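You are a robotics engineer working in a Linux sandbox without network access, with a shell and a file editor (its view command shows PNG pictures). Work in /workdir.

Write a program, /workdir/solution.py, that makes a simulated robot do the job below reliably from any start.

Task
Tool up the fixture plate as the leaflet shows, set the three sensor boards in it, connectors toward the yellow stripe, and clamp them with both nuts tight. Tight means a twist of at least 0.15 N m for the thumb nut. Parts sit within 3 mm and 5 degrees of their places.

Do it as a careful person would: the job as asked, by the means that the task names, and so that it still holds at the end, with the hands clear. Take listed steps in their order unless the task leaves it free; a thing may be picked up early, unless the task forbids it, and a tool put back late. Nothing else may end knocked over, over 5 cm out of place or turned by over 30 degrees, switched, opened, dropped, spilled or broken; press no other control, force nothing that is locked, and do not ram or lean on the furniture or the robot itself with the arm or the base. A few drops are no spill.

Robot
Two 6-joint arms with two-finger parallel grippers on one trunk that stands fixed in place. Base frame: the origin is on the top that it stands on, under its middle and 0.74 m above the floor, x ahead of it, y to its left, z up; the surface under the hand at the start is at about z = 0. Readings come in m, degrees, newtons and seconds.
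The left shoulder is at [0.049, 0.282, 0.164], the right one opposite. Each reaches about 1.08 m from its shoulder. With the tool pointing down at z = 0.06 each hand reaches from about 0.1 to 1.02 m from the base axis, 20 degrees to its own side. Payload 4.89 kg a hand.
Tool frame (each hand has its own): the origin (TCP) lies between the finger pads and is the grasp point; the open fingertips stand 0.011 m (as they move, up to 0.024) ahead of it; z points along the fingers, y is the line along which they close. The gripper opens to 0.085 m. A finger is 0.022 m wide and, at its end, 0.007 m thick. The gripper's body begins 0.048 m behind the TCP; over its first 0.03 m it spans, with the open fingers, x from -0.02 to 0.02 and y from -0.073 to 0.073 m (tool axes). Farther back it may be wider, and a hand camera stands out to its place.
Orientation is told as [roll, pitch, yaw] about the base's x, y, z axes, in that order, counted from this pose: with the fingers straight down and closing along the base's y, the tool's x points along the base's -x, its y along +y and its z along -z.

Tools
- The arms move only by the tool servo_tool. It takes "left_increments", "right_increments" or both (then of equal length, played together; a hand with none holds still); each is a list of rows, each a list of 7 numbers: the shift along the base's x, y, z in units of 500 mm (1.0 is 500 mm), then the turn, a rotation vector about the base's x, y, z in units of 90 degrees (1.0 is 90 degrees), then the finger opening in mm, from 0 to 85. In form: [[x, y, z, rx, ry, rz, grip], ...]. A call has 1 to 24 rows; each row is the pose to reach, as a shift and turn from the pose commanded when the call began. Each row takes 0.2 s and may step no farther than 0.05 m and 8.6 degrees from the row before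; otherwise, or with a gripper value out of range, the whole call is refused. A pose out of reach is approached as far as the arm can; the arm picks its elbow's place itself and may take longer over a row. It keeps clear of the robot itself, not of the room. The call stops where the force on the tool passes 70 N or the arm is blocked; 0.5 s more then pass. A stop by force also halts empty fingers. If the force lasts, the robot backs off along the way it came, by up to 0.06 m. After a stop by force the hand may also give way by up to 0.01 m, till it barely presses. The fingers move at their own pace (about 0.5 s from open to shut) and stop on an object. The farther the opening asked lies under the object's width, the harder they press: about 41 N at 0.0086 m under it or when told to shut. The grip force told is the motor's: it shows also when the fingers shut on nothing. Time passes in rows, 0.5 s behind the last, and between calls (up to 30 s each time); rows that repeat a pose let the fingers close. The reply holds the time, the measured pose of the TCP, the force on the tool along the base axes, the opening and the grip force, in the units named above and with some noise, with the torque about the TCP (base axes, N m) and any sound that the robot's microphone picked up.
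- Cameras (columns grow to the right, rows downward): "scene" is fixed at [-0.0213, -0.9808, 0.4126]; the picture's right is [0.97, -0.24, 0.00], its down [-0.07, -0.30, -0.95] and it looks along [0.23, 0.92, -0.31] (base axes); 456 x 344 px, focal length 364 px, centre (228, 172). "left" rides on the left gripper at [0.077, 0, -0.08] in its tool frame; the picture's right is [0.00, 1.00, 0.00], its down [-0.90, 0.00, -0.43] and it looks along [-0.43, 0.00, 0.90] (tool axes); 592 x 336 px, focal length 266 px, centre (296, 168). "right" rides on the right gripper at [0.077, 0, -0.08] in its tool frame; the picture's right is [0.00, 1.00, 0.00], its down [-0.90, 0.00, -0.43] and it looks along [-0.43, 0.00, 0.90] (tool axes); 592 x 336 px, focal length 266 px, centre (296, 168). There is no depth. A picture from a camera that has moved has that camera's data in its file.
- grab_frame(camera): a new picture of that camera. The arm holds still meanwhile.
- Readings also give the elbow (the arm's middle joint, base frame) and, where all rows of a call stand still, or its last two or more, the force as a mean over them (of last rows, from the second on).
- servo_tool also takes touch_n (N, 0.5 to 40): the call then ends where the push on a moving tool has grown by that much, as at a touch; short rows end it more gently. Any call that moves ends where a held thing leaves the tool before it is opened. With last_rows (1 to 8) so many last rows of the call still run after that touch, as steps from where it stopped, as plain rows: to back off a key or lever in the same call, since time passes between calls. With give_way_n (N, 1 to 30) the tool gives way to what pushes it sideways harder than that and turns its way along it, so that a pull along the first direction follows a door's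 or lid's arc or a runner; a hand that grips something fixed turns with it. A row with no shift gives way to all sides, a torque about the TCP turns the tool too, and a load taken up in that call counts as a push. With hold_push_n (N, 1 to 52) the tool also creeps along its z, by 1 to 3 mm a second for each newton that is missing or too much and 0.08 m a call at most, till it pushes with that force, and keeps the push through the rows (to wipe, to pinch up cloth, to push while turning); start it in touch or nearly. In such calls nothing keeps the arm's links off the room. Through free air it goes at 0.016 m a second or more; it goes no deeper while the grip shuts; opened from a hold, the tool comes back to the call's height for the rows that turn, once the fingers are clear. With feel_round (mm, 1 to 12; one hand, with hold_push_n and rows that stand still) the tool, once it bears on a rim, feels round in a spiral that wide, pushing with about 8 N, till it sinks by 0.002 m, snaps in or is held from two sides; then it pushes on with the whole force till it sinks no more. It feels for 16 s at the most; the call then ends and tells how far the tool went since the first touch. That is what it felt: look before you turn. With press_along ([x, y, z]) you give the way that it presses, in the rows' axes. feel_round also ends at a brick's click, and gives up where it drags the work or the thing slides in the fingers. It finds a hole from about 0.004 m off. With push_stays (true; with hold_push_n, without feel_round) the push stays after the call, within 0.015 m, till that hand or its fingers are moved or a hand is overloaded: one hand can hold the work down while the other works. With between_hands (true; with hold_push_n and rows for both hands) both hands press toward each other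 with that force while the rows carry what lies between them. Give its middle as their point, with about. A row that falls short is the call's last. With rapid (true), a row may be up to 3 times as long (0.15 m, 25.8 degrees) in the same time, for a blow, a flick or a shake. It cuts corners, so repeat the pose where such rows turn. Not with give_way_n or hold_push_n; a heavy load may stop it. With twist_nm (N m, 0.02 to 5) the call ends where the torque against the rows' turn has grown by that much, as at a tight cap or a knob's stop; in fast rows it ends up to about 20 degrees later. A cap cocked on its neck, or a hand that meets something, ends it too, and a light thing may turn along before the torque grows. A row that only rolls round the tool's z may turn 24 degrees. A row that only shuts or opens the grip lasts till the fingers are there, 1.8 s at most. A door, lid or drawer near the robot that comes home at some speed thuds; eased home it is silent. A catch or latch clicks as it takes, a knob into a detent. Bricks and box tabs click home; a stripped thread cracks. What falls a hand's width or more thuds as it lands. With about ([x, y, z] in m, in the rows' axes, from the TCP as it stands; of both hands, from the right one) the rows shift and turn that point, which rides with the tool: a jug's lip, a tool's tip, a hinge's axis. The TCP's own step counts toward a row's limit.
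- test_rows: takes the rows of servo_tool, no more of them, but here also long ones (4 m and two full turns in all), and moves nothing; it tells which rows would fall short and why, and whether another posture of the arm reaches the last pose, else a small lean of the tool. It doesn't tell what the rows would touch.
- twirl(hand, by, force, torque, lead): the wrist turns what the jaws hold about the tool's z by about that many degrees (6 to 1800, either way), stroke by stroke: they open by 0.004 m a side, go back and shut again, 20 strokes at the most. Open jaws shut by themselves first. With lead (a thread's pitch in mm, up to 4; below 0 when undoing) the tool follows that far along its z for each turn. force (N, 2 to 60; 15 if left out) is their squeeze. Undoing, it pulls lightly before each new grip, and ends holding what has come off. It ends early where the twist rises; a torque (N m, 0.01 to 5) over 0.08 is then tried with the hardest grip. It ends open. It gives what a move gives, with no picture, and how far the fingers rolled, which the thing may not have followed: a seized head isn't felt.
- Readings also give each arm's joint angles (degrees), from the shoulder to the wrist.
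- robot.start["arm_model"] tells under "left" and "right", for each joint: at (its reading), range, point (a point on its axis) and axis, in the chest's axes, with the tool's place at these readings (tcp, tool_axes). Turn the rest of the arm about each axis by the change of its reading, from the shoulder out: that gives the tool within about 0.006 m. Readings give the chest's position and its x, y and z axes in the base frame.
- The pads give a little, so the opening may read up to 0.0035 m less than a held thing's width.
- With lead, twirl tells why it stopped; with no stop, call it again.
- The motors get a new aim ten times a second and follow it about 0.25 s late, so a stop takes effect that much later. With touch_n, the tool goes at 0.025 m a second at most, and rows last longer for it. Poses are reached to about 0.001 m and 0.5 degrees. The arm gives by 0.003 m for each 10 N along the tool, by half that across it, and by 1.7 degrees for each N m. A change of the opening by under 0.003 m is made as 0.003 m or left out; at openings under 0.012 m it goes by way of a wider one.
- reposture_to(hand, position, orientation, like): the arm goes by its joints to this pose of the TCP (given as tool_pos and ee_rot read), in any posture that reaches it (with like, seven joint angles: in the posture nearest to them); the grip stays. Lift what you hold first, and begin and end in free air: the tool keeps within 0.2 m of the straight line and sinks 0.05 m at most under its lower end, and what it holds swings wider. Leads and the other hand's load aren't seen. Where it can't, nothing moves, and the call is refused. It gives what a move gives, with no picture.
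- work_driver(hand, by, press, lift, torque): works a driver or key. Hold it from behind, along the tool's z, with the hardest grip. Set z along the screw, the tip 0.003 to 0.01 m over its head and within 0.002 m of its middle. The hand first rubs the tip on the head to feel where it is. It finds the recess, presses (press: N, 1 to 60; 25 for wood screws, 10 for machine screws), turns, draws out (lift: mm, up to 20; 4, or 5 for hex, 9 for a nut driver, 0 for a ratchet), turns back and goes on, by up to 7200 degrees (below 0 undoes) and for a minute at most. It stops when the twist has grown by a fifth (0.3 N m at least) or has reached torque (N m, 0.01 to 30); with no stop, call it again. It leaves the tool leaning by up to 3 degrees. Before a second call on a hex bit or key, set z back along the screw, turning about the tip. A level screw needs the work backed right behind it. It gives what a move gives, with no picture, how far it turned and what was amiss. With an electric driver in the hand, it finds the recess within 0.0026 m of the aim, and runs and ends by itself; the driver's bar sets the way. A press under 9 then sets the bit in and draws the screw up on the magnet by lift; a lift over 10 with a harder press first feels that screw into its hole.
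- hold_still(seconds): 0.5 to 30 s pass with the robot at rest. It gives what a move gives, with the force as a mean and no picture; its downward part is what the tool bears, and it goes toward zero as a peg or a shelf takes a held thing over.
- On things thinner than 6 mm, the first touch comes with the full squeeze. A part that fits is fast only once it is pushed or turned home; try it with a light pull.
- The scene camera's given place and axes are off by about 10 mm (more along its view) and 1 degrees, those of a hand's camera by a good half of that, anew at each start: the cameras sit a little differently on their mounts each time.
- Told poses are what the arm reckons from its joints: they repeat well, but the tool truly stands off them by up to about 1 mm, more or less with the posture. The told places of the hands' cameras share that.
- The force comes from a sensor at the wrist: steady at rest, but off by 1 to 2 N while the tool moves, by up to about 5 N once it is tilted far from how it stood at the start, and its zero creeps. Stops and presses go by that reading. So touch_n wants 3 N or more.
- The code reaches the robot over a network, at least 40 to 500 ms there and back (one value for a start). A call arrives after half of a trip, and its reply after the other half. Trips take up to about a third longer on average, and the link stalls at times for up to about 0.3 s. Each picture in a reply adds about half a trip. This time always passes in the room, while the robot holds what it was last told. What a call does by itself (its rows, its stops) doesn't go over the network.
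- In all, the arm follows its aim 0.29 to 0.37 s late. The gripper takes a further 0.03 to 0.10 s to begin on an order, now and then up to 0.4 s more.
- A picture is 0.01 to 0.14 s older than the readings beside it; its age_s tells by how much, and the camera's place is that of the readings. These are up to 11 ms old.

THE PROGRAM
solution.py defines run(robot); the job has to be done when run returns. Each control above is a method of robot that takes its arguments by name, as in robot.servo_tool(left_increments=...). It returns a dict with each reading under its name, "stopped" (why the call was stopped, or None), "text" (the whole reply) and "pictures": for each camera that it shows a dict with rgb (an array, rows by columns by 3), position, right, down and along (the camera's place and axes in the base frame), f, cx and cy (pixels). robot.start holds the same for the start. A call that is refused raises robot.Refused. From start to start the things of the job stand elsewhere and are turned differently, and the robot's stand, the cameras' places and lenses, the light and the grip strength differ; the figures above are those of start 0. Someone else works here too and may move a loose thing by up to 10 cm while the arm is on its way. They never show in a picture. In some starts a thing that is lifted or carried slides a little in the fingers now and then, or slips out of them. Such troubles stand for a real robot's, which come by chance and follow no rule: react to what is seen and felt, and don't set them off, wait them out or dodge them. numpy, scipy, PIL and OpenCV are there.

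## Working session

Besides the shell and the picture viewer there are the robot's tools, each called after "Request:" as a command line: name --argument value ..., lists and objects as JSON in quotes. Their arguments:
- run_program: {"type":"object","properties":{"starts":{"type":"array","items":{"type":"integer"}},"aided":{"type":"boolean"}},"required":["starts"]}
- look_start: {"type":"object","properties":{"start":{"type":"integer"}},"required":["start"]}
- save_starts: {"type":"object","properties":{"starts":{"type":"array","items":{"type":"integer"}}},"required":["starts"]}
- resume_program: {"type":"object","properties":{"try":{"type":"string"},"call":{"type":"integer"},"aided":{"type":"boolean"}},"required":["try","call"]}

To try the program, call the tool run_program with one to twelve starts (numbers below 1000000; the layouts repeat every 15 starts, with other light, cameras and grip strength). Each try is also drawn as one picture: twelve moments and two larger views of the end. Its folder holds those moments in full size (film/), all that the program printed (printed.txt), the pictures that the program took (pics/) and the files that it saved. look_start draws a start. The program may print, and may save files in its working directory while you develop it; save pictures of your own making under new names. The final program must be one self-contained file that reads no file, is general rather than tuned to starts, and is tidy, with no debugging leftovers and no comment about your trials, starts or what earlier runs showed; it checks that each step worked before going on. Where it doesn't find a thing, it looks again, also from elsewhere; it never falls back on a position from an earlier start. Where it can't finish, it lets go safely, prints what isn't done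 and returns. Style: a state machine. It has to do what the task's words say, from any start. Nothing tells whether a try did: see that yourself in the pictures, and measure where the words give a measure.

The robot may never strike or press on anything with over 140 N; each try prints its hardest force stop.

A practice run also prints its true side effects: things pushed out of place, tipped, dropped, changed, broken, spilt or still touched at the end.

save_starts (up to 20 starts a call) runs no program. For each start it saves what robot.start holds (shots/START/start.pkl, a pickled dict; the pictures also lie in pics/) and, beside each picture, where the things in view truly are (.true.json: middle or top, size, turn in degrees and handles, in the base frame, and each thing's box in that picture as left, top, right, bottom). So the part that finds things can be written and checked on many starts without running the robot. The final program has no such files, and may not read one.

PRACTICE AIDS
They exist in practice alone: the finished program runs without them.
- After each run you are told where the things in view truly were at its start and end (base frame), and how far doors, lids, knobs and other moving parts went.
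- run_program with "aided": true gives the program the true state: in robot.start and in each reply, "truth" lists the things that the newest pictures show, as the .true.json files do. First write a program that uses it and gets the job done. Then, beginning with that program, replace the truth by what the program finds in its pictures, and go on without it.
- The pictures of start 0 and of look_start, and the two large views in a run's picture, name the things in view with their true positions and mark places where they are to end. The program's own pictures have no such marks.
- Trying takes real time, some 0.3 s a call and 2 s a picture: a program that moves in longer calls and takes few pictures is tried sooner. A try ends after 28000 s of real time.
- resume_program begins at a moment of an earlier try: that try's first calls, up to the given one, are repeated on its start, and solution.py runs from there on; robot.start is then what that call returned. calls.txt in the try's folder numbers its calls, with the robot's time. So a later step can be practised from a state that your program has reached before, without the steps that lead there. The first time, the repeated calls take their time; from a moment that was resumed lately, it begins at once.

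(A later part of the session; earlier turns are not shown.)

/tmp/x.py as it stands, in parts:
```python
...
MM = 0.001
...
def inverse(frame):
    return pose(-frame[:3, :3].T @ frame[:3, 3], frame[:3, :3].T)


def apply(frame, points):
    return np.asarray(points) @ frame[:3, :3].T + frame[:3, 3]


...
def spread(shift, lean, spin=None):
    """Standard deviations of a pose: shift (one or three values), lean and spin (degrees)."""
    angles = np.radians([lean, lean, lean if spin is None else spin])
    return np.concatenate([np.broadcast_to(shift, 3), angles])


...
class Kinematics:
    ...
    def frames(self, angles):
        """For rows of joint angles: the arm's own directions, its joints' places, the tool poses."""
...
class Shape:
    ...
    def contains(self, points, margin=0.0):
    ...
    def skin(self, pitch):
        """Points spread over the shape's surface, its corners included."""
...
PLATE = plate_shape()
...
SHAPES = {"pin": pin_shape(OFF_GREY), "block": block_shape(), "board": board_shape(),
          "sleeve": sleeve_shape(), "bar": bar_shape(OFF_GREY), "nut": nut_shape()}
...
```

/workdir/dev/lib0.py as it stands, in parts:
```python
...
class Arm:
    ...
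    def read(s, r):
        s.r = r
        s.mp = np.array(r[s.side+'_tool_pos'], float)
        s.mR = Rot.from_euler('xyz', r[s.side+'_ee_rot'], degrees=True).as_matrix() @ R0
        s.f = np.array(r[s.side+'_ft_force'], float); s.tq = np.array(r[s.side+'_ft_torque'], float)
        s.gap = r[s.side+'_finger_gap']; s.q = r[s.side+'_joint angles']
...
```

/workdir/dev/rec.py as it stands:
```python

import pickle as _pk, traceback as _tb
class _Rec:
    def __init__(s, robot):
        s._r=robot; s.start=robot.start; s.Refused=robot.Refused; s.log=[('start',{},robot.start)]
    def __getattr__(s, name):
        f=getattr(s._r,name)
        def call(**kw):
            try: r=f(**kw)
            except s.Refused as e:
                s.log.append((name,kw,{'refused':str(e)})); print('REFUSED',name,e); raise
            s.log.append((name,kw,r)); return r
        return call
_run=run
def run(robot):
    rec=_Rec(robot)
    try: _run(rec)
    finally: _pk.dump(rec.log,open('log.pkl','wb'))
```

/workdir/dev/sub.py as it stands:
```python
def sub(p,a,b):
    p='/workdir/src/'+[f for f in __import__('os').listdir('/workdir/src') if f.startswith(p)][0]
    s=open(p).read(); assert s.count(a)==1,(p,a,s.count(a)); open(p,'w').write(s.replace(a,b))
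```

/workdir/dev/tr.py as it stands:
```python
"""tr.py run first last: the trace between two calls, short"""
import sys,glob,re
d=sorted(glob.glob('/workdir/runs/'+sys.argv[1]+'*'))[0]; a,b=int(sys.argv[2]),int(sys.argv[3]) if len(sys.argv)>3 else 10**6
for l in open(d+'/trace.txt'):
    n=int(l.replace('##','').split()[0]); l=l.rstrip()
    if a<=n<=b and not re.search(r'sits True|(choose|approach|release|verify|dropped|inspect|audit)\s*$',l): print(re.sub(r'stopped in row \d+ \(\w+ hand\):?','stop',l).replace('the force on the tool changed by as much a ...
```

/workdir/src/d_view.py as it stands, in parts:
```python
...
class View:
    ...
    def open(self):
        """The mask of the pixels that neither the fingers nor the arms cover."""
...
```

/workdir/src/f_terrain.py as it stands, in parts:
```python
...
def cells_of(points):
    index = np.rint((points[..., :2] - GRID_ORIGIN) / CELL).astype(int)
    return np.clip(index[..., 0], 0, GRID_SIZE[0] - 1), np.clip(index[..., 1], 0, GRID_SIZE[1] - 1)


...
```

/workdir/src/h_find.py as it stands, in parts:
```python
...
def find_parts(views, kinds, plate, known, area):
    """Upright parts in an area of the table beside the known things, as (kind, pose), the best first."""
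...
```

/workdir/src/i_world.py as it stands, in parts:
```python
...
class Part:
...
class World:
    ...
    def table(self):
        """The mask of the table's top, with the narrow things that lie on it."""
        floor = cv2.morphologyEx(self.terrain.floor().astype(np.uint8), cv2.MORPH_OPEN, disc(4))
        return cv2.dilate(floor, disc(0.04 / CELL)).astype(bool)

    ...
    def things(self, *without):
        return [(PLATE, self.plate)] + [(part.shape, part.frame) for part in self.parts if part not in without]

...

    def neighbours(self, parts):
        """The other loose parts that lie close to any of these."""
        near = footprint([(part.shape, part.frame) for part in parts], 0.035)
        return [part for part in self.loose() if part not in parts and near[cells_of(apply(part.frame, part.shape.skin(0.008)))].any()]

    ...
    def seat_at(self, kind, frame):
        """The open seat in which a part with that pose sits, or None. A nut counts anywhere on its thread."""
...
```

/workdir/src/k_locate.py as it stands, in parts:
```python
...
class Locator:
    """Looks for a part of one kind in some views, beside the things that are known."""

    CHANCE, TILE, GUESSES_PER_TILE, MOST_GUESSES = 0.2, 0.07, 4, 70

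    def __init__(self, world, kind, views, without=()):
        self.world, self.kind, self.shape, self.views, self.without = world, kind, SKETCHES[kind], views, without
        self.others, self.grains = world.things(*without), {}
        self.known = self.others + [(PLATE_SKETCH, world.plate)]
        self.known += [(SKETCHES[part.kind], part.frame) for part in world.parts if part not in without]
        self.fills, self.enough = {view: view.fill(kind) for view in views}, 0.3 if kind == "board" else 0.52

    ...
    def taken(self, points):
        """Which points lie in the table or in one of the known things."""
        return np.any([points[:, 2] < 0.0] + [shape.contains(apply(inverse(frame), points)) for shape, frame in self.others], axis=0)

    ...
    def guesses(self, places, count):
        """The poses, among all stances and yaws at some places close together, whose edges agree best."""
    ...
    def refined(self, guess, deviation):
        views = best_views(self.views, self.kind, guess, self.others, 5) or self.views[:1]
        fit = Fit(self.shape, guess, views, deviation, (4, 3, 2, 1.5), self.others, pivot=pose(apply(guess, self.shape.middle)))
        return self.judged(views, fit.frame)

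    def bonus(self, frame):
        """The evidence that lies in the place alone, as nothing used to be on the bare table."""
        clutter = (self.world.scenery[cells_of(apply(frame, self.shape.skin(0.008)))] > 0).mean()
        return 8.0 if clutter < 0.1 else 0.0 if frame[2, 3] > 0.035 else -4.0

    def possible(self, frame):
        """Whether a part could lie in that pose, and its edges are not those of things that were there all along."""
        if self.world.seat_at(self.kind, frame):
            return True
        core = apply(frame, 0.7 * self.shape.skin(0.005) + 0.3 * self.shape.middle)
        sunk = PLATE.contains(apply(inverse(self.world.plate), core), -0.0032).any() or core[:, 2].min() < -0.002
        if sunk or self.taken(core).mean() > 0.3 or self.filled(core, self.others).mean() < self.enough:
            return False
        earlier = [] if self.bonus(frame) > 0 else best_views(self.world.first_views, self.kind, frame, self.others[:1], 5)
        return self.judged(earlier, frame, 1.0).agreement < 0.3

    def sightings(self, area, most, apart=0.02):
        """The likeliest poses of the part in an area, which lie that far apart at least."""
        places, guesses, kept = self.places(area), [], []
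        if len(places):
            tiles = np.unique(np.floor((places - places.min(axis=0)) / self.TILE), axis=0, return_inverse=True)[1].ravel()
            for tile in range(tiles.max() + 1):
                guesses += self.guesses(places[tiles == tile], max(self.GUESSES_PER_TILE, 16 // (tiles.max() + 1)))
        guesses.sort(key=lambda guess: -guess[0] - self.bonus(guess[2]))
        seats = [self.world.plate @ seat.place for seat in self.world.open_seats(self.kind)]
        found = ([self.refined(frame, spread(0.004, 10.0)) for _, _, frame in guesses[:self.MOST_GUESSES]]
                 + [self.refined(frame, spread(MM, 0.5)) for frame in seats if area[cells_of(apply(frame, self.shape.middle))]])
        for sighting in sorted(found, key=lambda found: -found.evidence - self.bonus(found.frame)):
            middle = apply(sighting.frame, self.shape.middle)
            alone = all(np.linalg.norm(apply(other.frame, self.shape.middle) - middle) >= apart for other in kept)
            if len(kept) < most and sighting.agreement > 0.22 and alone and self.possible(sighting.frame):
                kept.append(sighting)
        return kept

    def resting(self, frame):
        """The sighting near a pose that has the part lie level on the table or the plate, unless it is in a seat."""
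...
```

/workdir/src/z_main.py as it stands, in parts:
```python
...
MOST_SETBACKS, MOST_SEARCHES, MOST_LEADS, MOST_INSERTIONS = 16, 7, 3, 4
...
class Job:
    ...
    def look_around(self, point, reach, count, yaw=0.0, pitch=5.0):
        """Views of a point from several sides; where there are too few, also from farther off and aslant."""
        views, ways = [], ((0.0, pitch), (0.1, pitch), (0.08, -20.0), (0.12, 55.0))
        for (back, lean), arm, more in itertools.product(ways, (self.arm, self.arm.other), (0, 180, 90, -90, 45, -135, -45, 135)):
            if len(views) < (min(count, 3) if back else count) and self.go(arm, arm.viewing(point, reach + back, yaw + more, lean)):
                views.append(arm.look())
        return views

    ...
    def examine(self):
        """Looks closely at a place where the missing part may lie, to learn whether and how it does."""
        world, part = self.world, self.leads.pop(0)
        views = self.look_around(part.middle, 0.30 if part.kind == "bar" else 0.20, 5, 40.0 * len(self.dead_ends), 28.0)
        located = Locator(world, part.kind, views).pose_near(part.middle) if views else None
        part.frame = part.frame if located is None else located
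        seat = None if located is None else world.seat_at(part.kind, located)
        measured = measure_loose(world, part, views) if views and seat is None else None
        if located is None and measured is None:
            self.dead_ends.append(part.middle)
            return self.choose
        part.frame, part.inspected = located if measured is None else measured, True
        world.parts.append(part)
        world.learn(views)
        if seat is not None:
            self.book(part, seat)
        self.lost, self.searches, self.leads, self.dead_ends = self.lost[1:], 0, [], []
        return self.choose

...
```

```bash
cd /workdir && grep -n "look_around\|viewing" dev/exp_drop.py; python3 - <<'E'
exec(open('/workdir/dev/sub.py').read())
sub('k_','''        sunk = PLATE.contains(apply(inverse(self.world.plate), core), -0.0032).any() or core[:, 2].min() < -0.002
        if sunk or self.taken(core)''','''        if self.taken(core)''')
sub('k_','''        found = ([self.refined(frame, spread(0.004, 10.0)) for _, _, frame in guesses[:self.MOST_GUESSES]]
                 + [self.refined(frame, spread(MM, 0.5)) for frame in seats if area[cells_of(apply(frame, self.shape.middle))]])
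''','''        found = [self.refined(frame, spread(0.004, 10.0)) for _, _, frame in guesses[:self.MOST_GUESSES]]
        found = [self.resting(sighting.frame) if self.sunk(sighting.frame) else sighting for sighting in found]
        found += [self.refined(frame, spread(MM, 0.5)) for frame in seats if area[cells_of(apply(frame, self.shape.middle))]]
''')
sub('k_','''    def bonus(self, frame):
''','''    def sunk(self, frame):
        """Whether a pose has the part reach into the table or the plate."""
        points = apply(frame, self.shape.skin(0.005))
        return points[:, 2].min() < -0.002 or PLATE.contains(apply(inverse(self.world.plate), points), -0.0032).any()

    def bonus(self, frame):
''')
sub('k_','''        if self.world.seat_at(self.kind, frame):
            return True
        core''','''        if self.world.seat_at(self.kind, frame):
            return True
        if self.world.knows(self.kind, frame, self.without):
            return False
        core''')
sub('i_','''    def neighbours(self, parts):
''','''    def knows(self, kind, frame, without=()):
        """Whether a part of that kind with about that pose is on the list already."""
        middle = apply(frame, SHAPES[kind].middle)
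        return any(part.kind == kind and part not in without and np.linalg.norm(part.middle - middle) < 0.010 for part in self.parts)

    def neighbours(self, parts):
''')
E
grep -n "def search" -A 26 src/z_main.py
```

```text
33:        self.look_around(np.append(p[:2],0.03),0.30,4,pitch=15.0); n1=_n()
38:        self.look_around(c+_rng.normal(0,0.004,3),0.30 if part.kind=='bar' else 0.20,5,_rng.uniform(0,90),28.0)
200:    def search(self):
201-        """Looks for a missing part: in turn where it was last seen, all over the table, and closely about the plate."""
202-        world, kind = self.world, self.lost[0].kind if self.lost else self.world.open_seats()[0].kind
203-        rounds, stage = divmod(self.searches if self.lost else 3 * self.searches + 1, 3)
204-        if self.searches >= MOST_SEARCHES:
205-            print(f"A {kind} was not found.")
206-            return self.finish
207-        self.searches += 1
208-        if stage == 0:
209-            area = around(self.lost[0].middle, 0.24)
210-            views = self.look_around(self.lost[0].middle, 0.38 if kind == "bar" else 0.30, 4, 40.0 * rounds, 15.0)
211-        elif stage == 1:
212-            area, views = world.whole_table(), self.tour(0.02 * (rounds % 3))
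213-        else:
214-            area = footprint([(PLATE, world.plate)], 0.08)
215-            views = [view for y in (-0.09, 0.09) for view in self.look_around(apply(world.plate, (0, y, 0)), 0.24, 4, 40.0 * rounds, 35.0)]
216-        frames = [sighting.frame for sighting in Locator(world, kind, views).sightings(area, 8)]
217-        if stage == 1:
218-            frames[2:2] = [frame for _, frame in find_parts(views, {kind: 1}, world.plate, world.things()[1:], world.table())[:2]]
219-        leads = [Part(kind, frame) for frame in frames]
220-        leads.sort(key=lambda lead: sum(np.linalg.norm(lead.middle - point) < 0.02 for point in self.dead_ends))
221-        self.leads = leads[:MOST_LEADS + stage % 2]
222-        return self.choose
223-
224-    def examine(self):
225-        """Looks closely at a place where the missing part may lie, to learn whether and how it does."""
226-        world, part = self.world, self.leads.pop(0)
```

```bash
cd /workdir && python3 - <<'E'
exec(open('/workdir/dev/sub.py').read())
sub('z_','''        frames = [sighting.frame for sighting in Locator(world, kind, views).sightings(area, 8)]
        if stage == 1:
            frames[2:2] = [frame for _, frame in find_parts(views, {kind: 1}, world.plate, world.things()[1:], world.table())[:2]]
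        leads = [Part(kind, frame) for frame in frames]
        leads.sort(key=lambda lead: sum(np.linalg.norm(lead.middle - point) < 0.02 for point in self.dead_ends))
        self.leads = leads[:MOST_LEADS + stage % 2]
        return self.choose
''','''        locator = Locator(world, kind, views)
        leads = [(found.evidence + locator.bonus(found.frame), Part(kind, found.frame)) for found in locator.sightings(area, 8)]
        if stage == 1:
            leads += [(locator.refined(frame, spread(MM, 1.0)).evidence + locator.BARE, Part(kind, frame))
                      for _, frame in find_parts(views, {kind: 1}, world.plate, world.things()[1:], world.table())]
        leads.sort(key=lambda lead: -lead[0] / (1 + 2 * sum(np.linalg.norm(lead[1].middle - point) < 0.02 for point in self.dead_ends)))
        self.leads = [part for _, part in leads[:MOST_LEADS + stage % 2]]
        return self.choose
''')
sub('k_','CHANCE, TILE, GUESSES_PER_TILE, MOST_GUESSES = 0.2, 0.07, 4, 70','CHANCE, BARE, TILE, GUESSES_PER_TILE, MOST_GUESSES = 0.2, 8.0, 0.07, 4, 70')
sub('k_','return 8.0 if clutter < 0.1','return self.BARE if clutter < 0.1')
sub('z_','''        views = self.look_around(part.middle, 0.30 if part.kind == "bar" else 0.20, 5, 40.0 * len(self.dead_ends), 28.0)
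''','''        reach, yaw = 0.30 if part.kind == "bar" else 0.20, 40.0 * len(self.dead_ends)
        views = self.look_around(part.middle, reach, 3, yaw, 28.0) + self.look_around(part.middle, reach, 2, yaw + 90.0, 0.0)
''')
sub('z_','''        if located is None and measured is None:
''','''        if located is None and (measured is None or world.knows(part.kind, measured)):
''')
E
python3 dev/tr.py 026_start34 330 362; echo; python3 dev/tr.py 026_start36 372 456
```

```text
330 audit 1.1s
330 choose  bar (252.9 -332.5 0.0|y91.9 t0.0) left w22 o27 lean0 c46+3 -> SEAT (304.9 -140.4 58.0|y180.0 t0.0)
334     measure_loose 2 views sup 0.97 n 260 [0.4 1.4 0.0|-0.0 -0.0 -0.6]
334 choose  bar (253.3 -331.0 0.0|y91.2 t0.0) left w22 o27 lean0 c46+3 -> SEAT (304.9 -140.4 58.0|y180.0 t0.0)
338     measure_loose 1 views sup 0.95 n 93 [0.0 -0.4 0.0|-0.0 0.0 -0.0]
340     lower [0.7 -0.1 0.0|-0.1 -0.1 0.1] [ 0.   0.6 -0.4]
341 grasp  gap 22.0 F [-0.5  0.3 -0.4]
344 carry  gap 24.5 F [-9.3  0.3  2.4]
345     measure_held sup 0.15 n 8 [0.0 0.0 0.0|0.0 0.0 0.0]
345     plate_offset sup 0.93 n 67 [0.6 -0.1 0.0|0.0 0.0 -0.4]
348     lower [-3.0 1.7 9.6|-0.7 0.9 -2.6] [-4.  -0.9 -2.6] stop
349     sits False sup 0.18 n 10 [0.9 0.0 0.6|-0.3 0.7 -2.3]
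350     feel [-1.5 1.2 -0.3|-0.2 -1.6 -2.5] [ 0.9  1.  -2.1] {'stopped': 'stop it sank and bears again, or is held from two sides
351     sits False sup 0.21 n 11 [0.6 0.4 3.7|-1.1 0.1 -3.2]
## 351 A bar stopped 9.3 mm above its seat.
353     measure_held sup 0.85 n 44 [0.4 0.5 2.6|-0.0 0.8 0.8]
353     plate_offset sup 0.97 n 68 [0.6 -0.2 0.0|0.0 0.0 -0.3]
356     lower [0.3 0.3 18.4|-0.0 0.3 0.1] [-0.1  0.7 -2.1] stop
357     sits False sup 0.89 n 48 [0.7 0.5 17.7|-0.2 -0.3 -0.1]
358     feel [-0.6 1.2 -18.3|0.1 0.2 -0.3] [ 0.3  0.3 -1.2] {'stopped': 'stop it sank and bears again, or is held from two sides
358 insert  gap 22.0 F [ 0.3  0.3 -1.2] stop it sank and bears again, or is held from two sides
## 361 A bar is in its seat.

372 audit 1.1s
372 choose  bar (50.3 -208.5 0.0|y169.4 t0.0) left w22 o32 lean0 c2+0 -> SEAT (304.6 -90.6 58.0|y179.9 t0.0)
376     measure_loose 2 views sup 0.84 n 279 [0.6 -0.4 0.0|-0.0 0.0 -0.1]
376 choose  bar (50.9 -208.9 0.1|y169.3 t0.0) left w22 o32 lean0 c4+0 -> SEAT (304.6 -90.6 58.0|y179.9 t0.0)
379     measure_loose 1 views sup 0.90 n 89 [0.1 -0.0 0.0|-0.0 0.0 0.0]
381     lower [0.0 -0.1 0.4|0.1 0.1 -0.0] [0.  0.1 0.1]
382 grasp  gap 22.1 F [-0.1  2.   1. ]
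386 carry  gap 22.1 F [ 0.1 22.3 10.4]
387     measure_held sup 0.36 n 26 [0.0 0.0 0.0|0.0 0.0 0.0]
387     plate_offset sup 0.97 n 70 [0.3 -0.9 0.0|0.0 0.0 -0.1]
390     lower [0.4 5.5 7.9|1.0 -0.1 0.1] [ 0.4  1.6 -1.9] stop
391     sits False sup 0.84 n 46 [0.6 0.5 6.2|5.4 1.4 -0.0]
392     feel [-2.4 8.1 -0.1|-0.2 -0.0 1.2] [-1.4 -3.8  7.5] {'stopped': None, 'time_s': 917.4, 'the left tool went since the first touch': [-0.0028, 0.0081, 0.0001]}
393     sits False sup 0.90 n 50 [-1.3 0.3 5.2|5.4 -2.6 0.9]
## 393 A bar stopped 7.8 mm above its seat.
395     measure_held sup 0.89 n 48 [2.1 0.1 0.1|-0.0 4.3 0.1]
395     plate_offset sup 0.96 n 66 [-0.2 -0.9 0.0|0.0 0.0 -0.2]
398     lower [0.6 0.2 19.8|0.2 -0.1 0.1] [-0.2 -0.1 -1.9] stop
399     sits False sup 0.88 n 47 [0.3 -0.7 19.1|-0.3 0.5 -0.1]
400     feel [-0.3 1.3 -12.3|4.0 0.4 0.2] [-0.2  0.4  0.1] {'stopped': 'stop it sank and bears again, or is held from two sides
401     sits False sup 0.87 n 49 [-0.2 -0.0 9.2|3.7 0.6 0.2]
## 401 A bar stopped 7.5 mm above its seat.
403     measure_held sup 0.86 n 46 [-0.1 -0.0 -0.0|-0.0 -0.1 -0.1]
403     plate_offset sup 0.98 n 74 [0.0 -0.6 0.0|0.0 0.0 -0.2]
406     lower [0.6 -0.5 19.4|-0.0 0.1 -0.1] [-0.2  0.6 -1.9] stop
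407     sits False sup 0.88 n 47 [0.5 -0.9 18.8|-0.3 1.0 -0.3]
408     feel [0.3 1.6 -12.0|3.2 -0.1 0.1] [-0.1  0.6 -0.6] {'stopped': 'stop it sank and bears again, or is held from two sides
409     sits False sup 0.84 n 48 [0.7 0.0 9.4|3.7 1.5 -0.2]
## 409 A bar stopped 7.4 mm above its seat.
411     measure_held sup 0.87 n 46 [0.3 0.1 -0.3|-0.0 0.3 0.1]
411     plate_offset sup 0.97 n 71 [-0.1 -1.0 0.0|0.0 0.0 -0.1]
414     lower [0.6 -0.5 19.4|-0.0 0.2 -0.1] [-0.2  0.5 -1.3] stop
415     sits False sup 0.91 n 50 [0.3 -1.0 19.2|-0.2 0.6 -0.2]
416     feel [-0.8 1.8 -12.4|4.2 0.0 0.5] [ 0.2  0.2 -1.8] {'stopped': 'stop it sank and bears again, or is held from two sides
417     sits False sup 0.89 n 49 [-0.4 -0.6 8.9|3.8 -0.8 0.2]
## 417 A bar stopped 7.0 mm above its seat.
## 418 A bar did not go into its seat.
418 insert 1.1s gap 22.1 F [ 0.1  0.6 -3.4]
419 recover 1.3s
## 419 A bar is set down to be taken again.
421     lower [-0.2 -0.1 3.5|0.1 -0.3 -0.1] [ 0.1  0.7 -2.4] stop
423 set_down  gap 32.3 F [ 0.2  0.2 -1.1]
440     sightings 5 views 108/0.58 (401.5 154.3 18.2|y19.5 t178.0) | 100/0.80 (402.1 154.5 0.1|y29.8 t2.1) | 16/0.31 (409.4 158.1 -0.8|y25.2 t8.4) | 14/0.27 (412.4 154.5 8.8|y24.0 t85.7)
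440     measure_loose 5 views sup 0.92 n 688 [0.1 0.1 0.0|-0.0 -0.0 0.0]
440 examine 7.3s bar(401.9 154.3 0.1|y29.9 t0.0)
440 choose  bar (401.9 154.3 0.1|y29.9 t0.0) left w22 o32 lean0 c3+0 -> SEAT (304.6 -90.6 58.0|y179.9 t0.0)
443     measure_loose 1 views sup 0.93 n 94 [0.0 0.0 0.0|0.0 0.0 -0.1]
445     lower [0.4 0.1 0.6|-0.0 0.0 0.3] [0.1 0.7 0.1]
446 grasp  gap 22.1 F [-0.6  1.5  0.1]
448 carry  gap 22.1 F [ 0.1  0.5 -1.9]
449     measure_held sup 0.92 n 45 [-0.2 -0.0 0.2|0.0 -0.2 -0.0]
449     plate_offset sup 0.96 n 71 [0.0 -0.5 0.0|0.0 0.0 -0.2]
451     lower [-0.1 -0.6 0.8|-0.2 0.1 0.3] [ 0.2  0.4 -2.1] stop
451 insert  gap 22.1 F [ 0.2  0.4 -2.1] stop 
## 454 A bar is in its seat.
```

```bash
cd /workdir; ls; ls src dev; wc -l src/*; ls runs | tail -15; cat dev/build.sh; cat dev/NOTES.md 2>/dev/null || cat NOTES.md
```

```text
NOTES.md
__pycache__
data
dev
pics
runs
shots
solution.py
src
start0
dev:
a.png
a.py
at.py
b.png
ba0.py
ba1.py
build.sh
close.png
env.py
exp_drop.py
geo.py
hooks.py
inj_aim.py
lib0.py
lint.py
loc.py
loc2.py
m0.png
m1.png
m2.png
mk_samples.py
mock.py
mont.py
mont2.py
ortho.py
p.py
rec.py
rerun.py
show.py
sub.py
t1.py
t2.py
t3.py
t4.py
t5.py
times.py
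tk.py
tr.py
wide.png
x1.py
x2.py
x3.py
x4.py
x5.py
x6.py
xc.py

src:
a_head.py
b_kin.py
c_shapes.py
d_view.py
e_arm.py
f_terrain.py
g_route.py
h_find.py
i_world.py
j_plan.py
k_locate.py
l_see.py
z_main.py
   105 src/a_head.py
    96 src/b_kin.py
   297 src/c_shapes.py
   281 src/d_view.py
   105 src/e_arm.py
   120 src/f_terrain.py
   128 src/g_route.py
   136 src/h_find.py
   206 src/i_world.py
   180 src/j_plan.py
   163 src/k_locate.py
    71 src/l_see.py
   457 src/z_main.py
  2345 total
024_start20
024_start24
024_start27
025_start30
025_start31
025_start32
025_start33
025_start34
025_start35
026_start32
026_start34
026_start36
026_start37
026_start38
026_start39
#!/bin/bash
# build.sh [extra dev files...] | build.sh final
cd /workdir
if [ "$1" = final ]; then cat src/[a-z]_*.py > solution.py
else cat src/[a-z]_*.py dev/hooks.py "$@" dev/rec.py > solution.py; fi
python3 -m py_compile solution.py && wc -l solution.py; python3 -m pyflakes solution.py 2>/dev/null | head
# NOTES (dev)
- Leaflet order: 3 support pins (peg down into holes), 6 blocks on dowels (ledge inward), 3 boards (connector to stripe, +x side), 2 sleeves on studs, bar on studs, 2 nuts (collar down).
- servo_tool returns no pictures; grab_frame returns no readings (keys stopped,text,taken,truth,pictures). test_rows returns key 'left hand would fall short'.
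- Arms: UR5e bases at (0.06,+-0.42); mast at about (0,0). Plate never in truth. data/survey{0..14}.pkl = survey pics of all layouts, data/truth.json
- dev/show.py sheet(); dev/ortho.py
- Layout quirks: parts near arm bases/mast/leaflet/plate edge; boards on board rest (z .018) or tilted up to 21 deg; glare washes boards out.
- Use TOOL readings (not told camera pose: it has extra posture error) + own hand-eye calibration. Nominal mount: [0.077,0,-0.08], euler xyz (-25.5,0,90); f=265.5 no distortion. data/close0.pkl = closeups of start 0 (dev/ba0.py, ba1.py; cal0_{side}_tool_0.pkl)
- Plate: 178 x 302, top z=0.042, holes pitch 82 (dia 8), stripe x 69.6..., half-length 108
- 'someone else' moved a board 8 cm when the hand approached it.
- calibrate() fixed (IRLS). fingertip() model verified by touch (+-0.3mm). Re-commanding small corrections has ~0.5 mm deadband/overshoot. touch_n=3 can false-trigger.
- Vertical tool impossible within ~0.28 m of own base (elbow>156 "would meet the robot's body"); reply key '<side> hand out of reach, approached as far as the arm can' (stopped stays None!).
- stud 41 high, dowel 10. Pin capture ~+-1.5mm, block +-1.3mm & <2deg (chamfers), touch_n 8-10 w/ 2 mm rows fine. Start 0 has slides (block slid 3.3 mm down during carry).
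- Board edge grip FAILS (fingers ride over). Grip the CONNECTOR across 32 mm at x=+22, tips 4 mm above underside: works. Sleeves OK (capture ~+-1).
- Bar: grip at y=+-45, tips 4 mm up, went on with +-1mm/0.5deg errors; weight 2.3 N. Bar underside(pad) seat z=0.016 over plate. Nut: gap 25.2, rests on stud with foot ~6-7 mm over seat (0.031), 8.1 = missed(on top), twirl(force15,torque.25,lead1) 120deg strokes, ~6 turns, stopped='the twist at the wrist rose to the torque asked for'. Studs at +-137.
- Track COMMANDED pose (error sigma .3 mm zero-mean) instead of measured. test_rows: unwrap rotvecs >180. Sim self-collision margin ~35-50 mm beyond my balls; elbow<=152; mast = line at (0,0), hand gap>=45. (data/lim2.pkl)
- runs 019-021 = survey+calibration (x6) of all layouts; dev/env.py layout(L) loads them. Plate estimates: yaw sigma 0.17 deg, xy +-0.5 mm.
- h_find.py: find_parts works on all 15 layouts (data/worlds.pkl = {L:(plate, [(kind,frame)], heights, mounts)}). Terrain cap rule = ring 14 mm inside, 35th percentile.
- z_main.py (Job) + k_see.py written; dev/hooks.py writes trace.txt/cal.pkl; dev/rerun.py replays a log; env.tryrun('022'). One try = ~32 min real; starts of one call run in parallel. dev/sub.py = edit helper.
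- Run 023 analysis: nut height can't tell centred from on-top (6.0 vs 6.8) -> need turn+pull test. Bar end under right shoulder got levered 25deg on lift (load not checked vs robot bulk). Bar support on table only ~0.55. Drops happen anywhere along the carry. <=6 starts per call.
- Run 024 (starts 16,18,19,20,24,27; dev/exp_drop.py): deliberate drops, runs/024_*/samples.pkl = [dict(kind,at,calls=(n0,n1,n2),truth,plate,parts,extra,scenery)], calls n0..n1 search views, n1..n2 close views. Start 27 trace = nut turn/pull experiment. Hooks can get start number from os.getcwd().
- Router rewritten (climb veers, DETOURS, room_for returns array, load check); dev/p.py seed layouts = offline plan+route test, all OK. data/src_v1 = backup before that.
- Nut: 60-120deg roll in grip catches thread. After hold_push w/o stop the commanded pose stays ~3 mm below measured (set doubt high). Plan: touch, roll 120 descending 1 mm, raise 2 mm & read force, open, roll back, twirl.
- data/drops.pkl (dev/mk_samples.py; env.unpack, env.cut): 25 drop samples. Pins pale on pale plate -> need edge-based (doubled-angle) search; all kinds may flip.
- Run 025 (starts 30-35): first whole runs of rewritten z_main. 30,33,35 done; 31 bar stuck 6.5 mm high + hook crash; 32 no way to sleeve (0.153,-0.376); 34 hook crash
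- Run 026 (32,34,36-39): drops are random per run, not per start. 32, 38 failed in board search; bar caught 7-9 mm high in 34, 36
```

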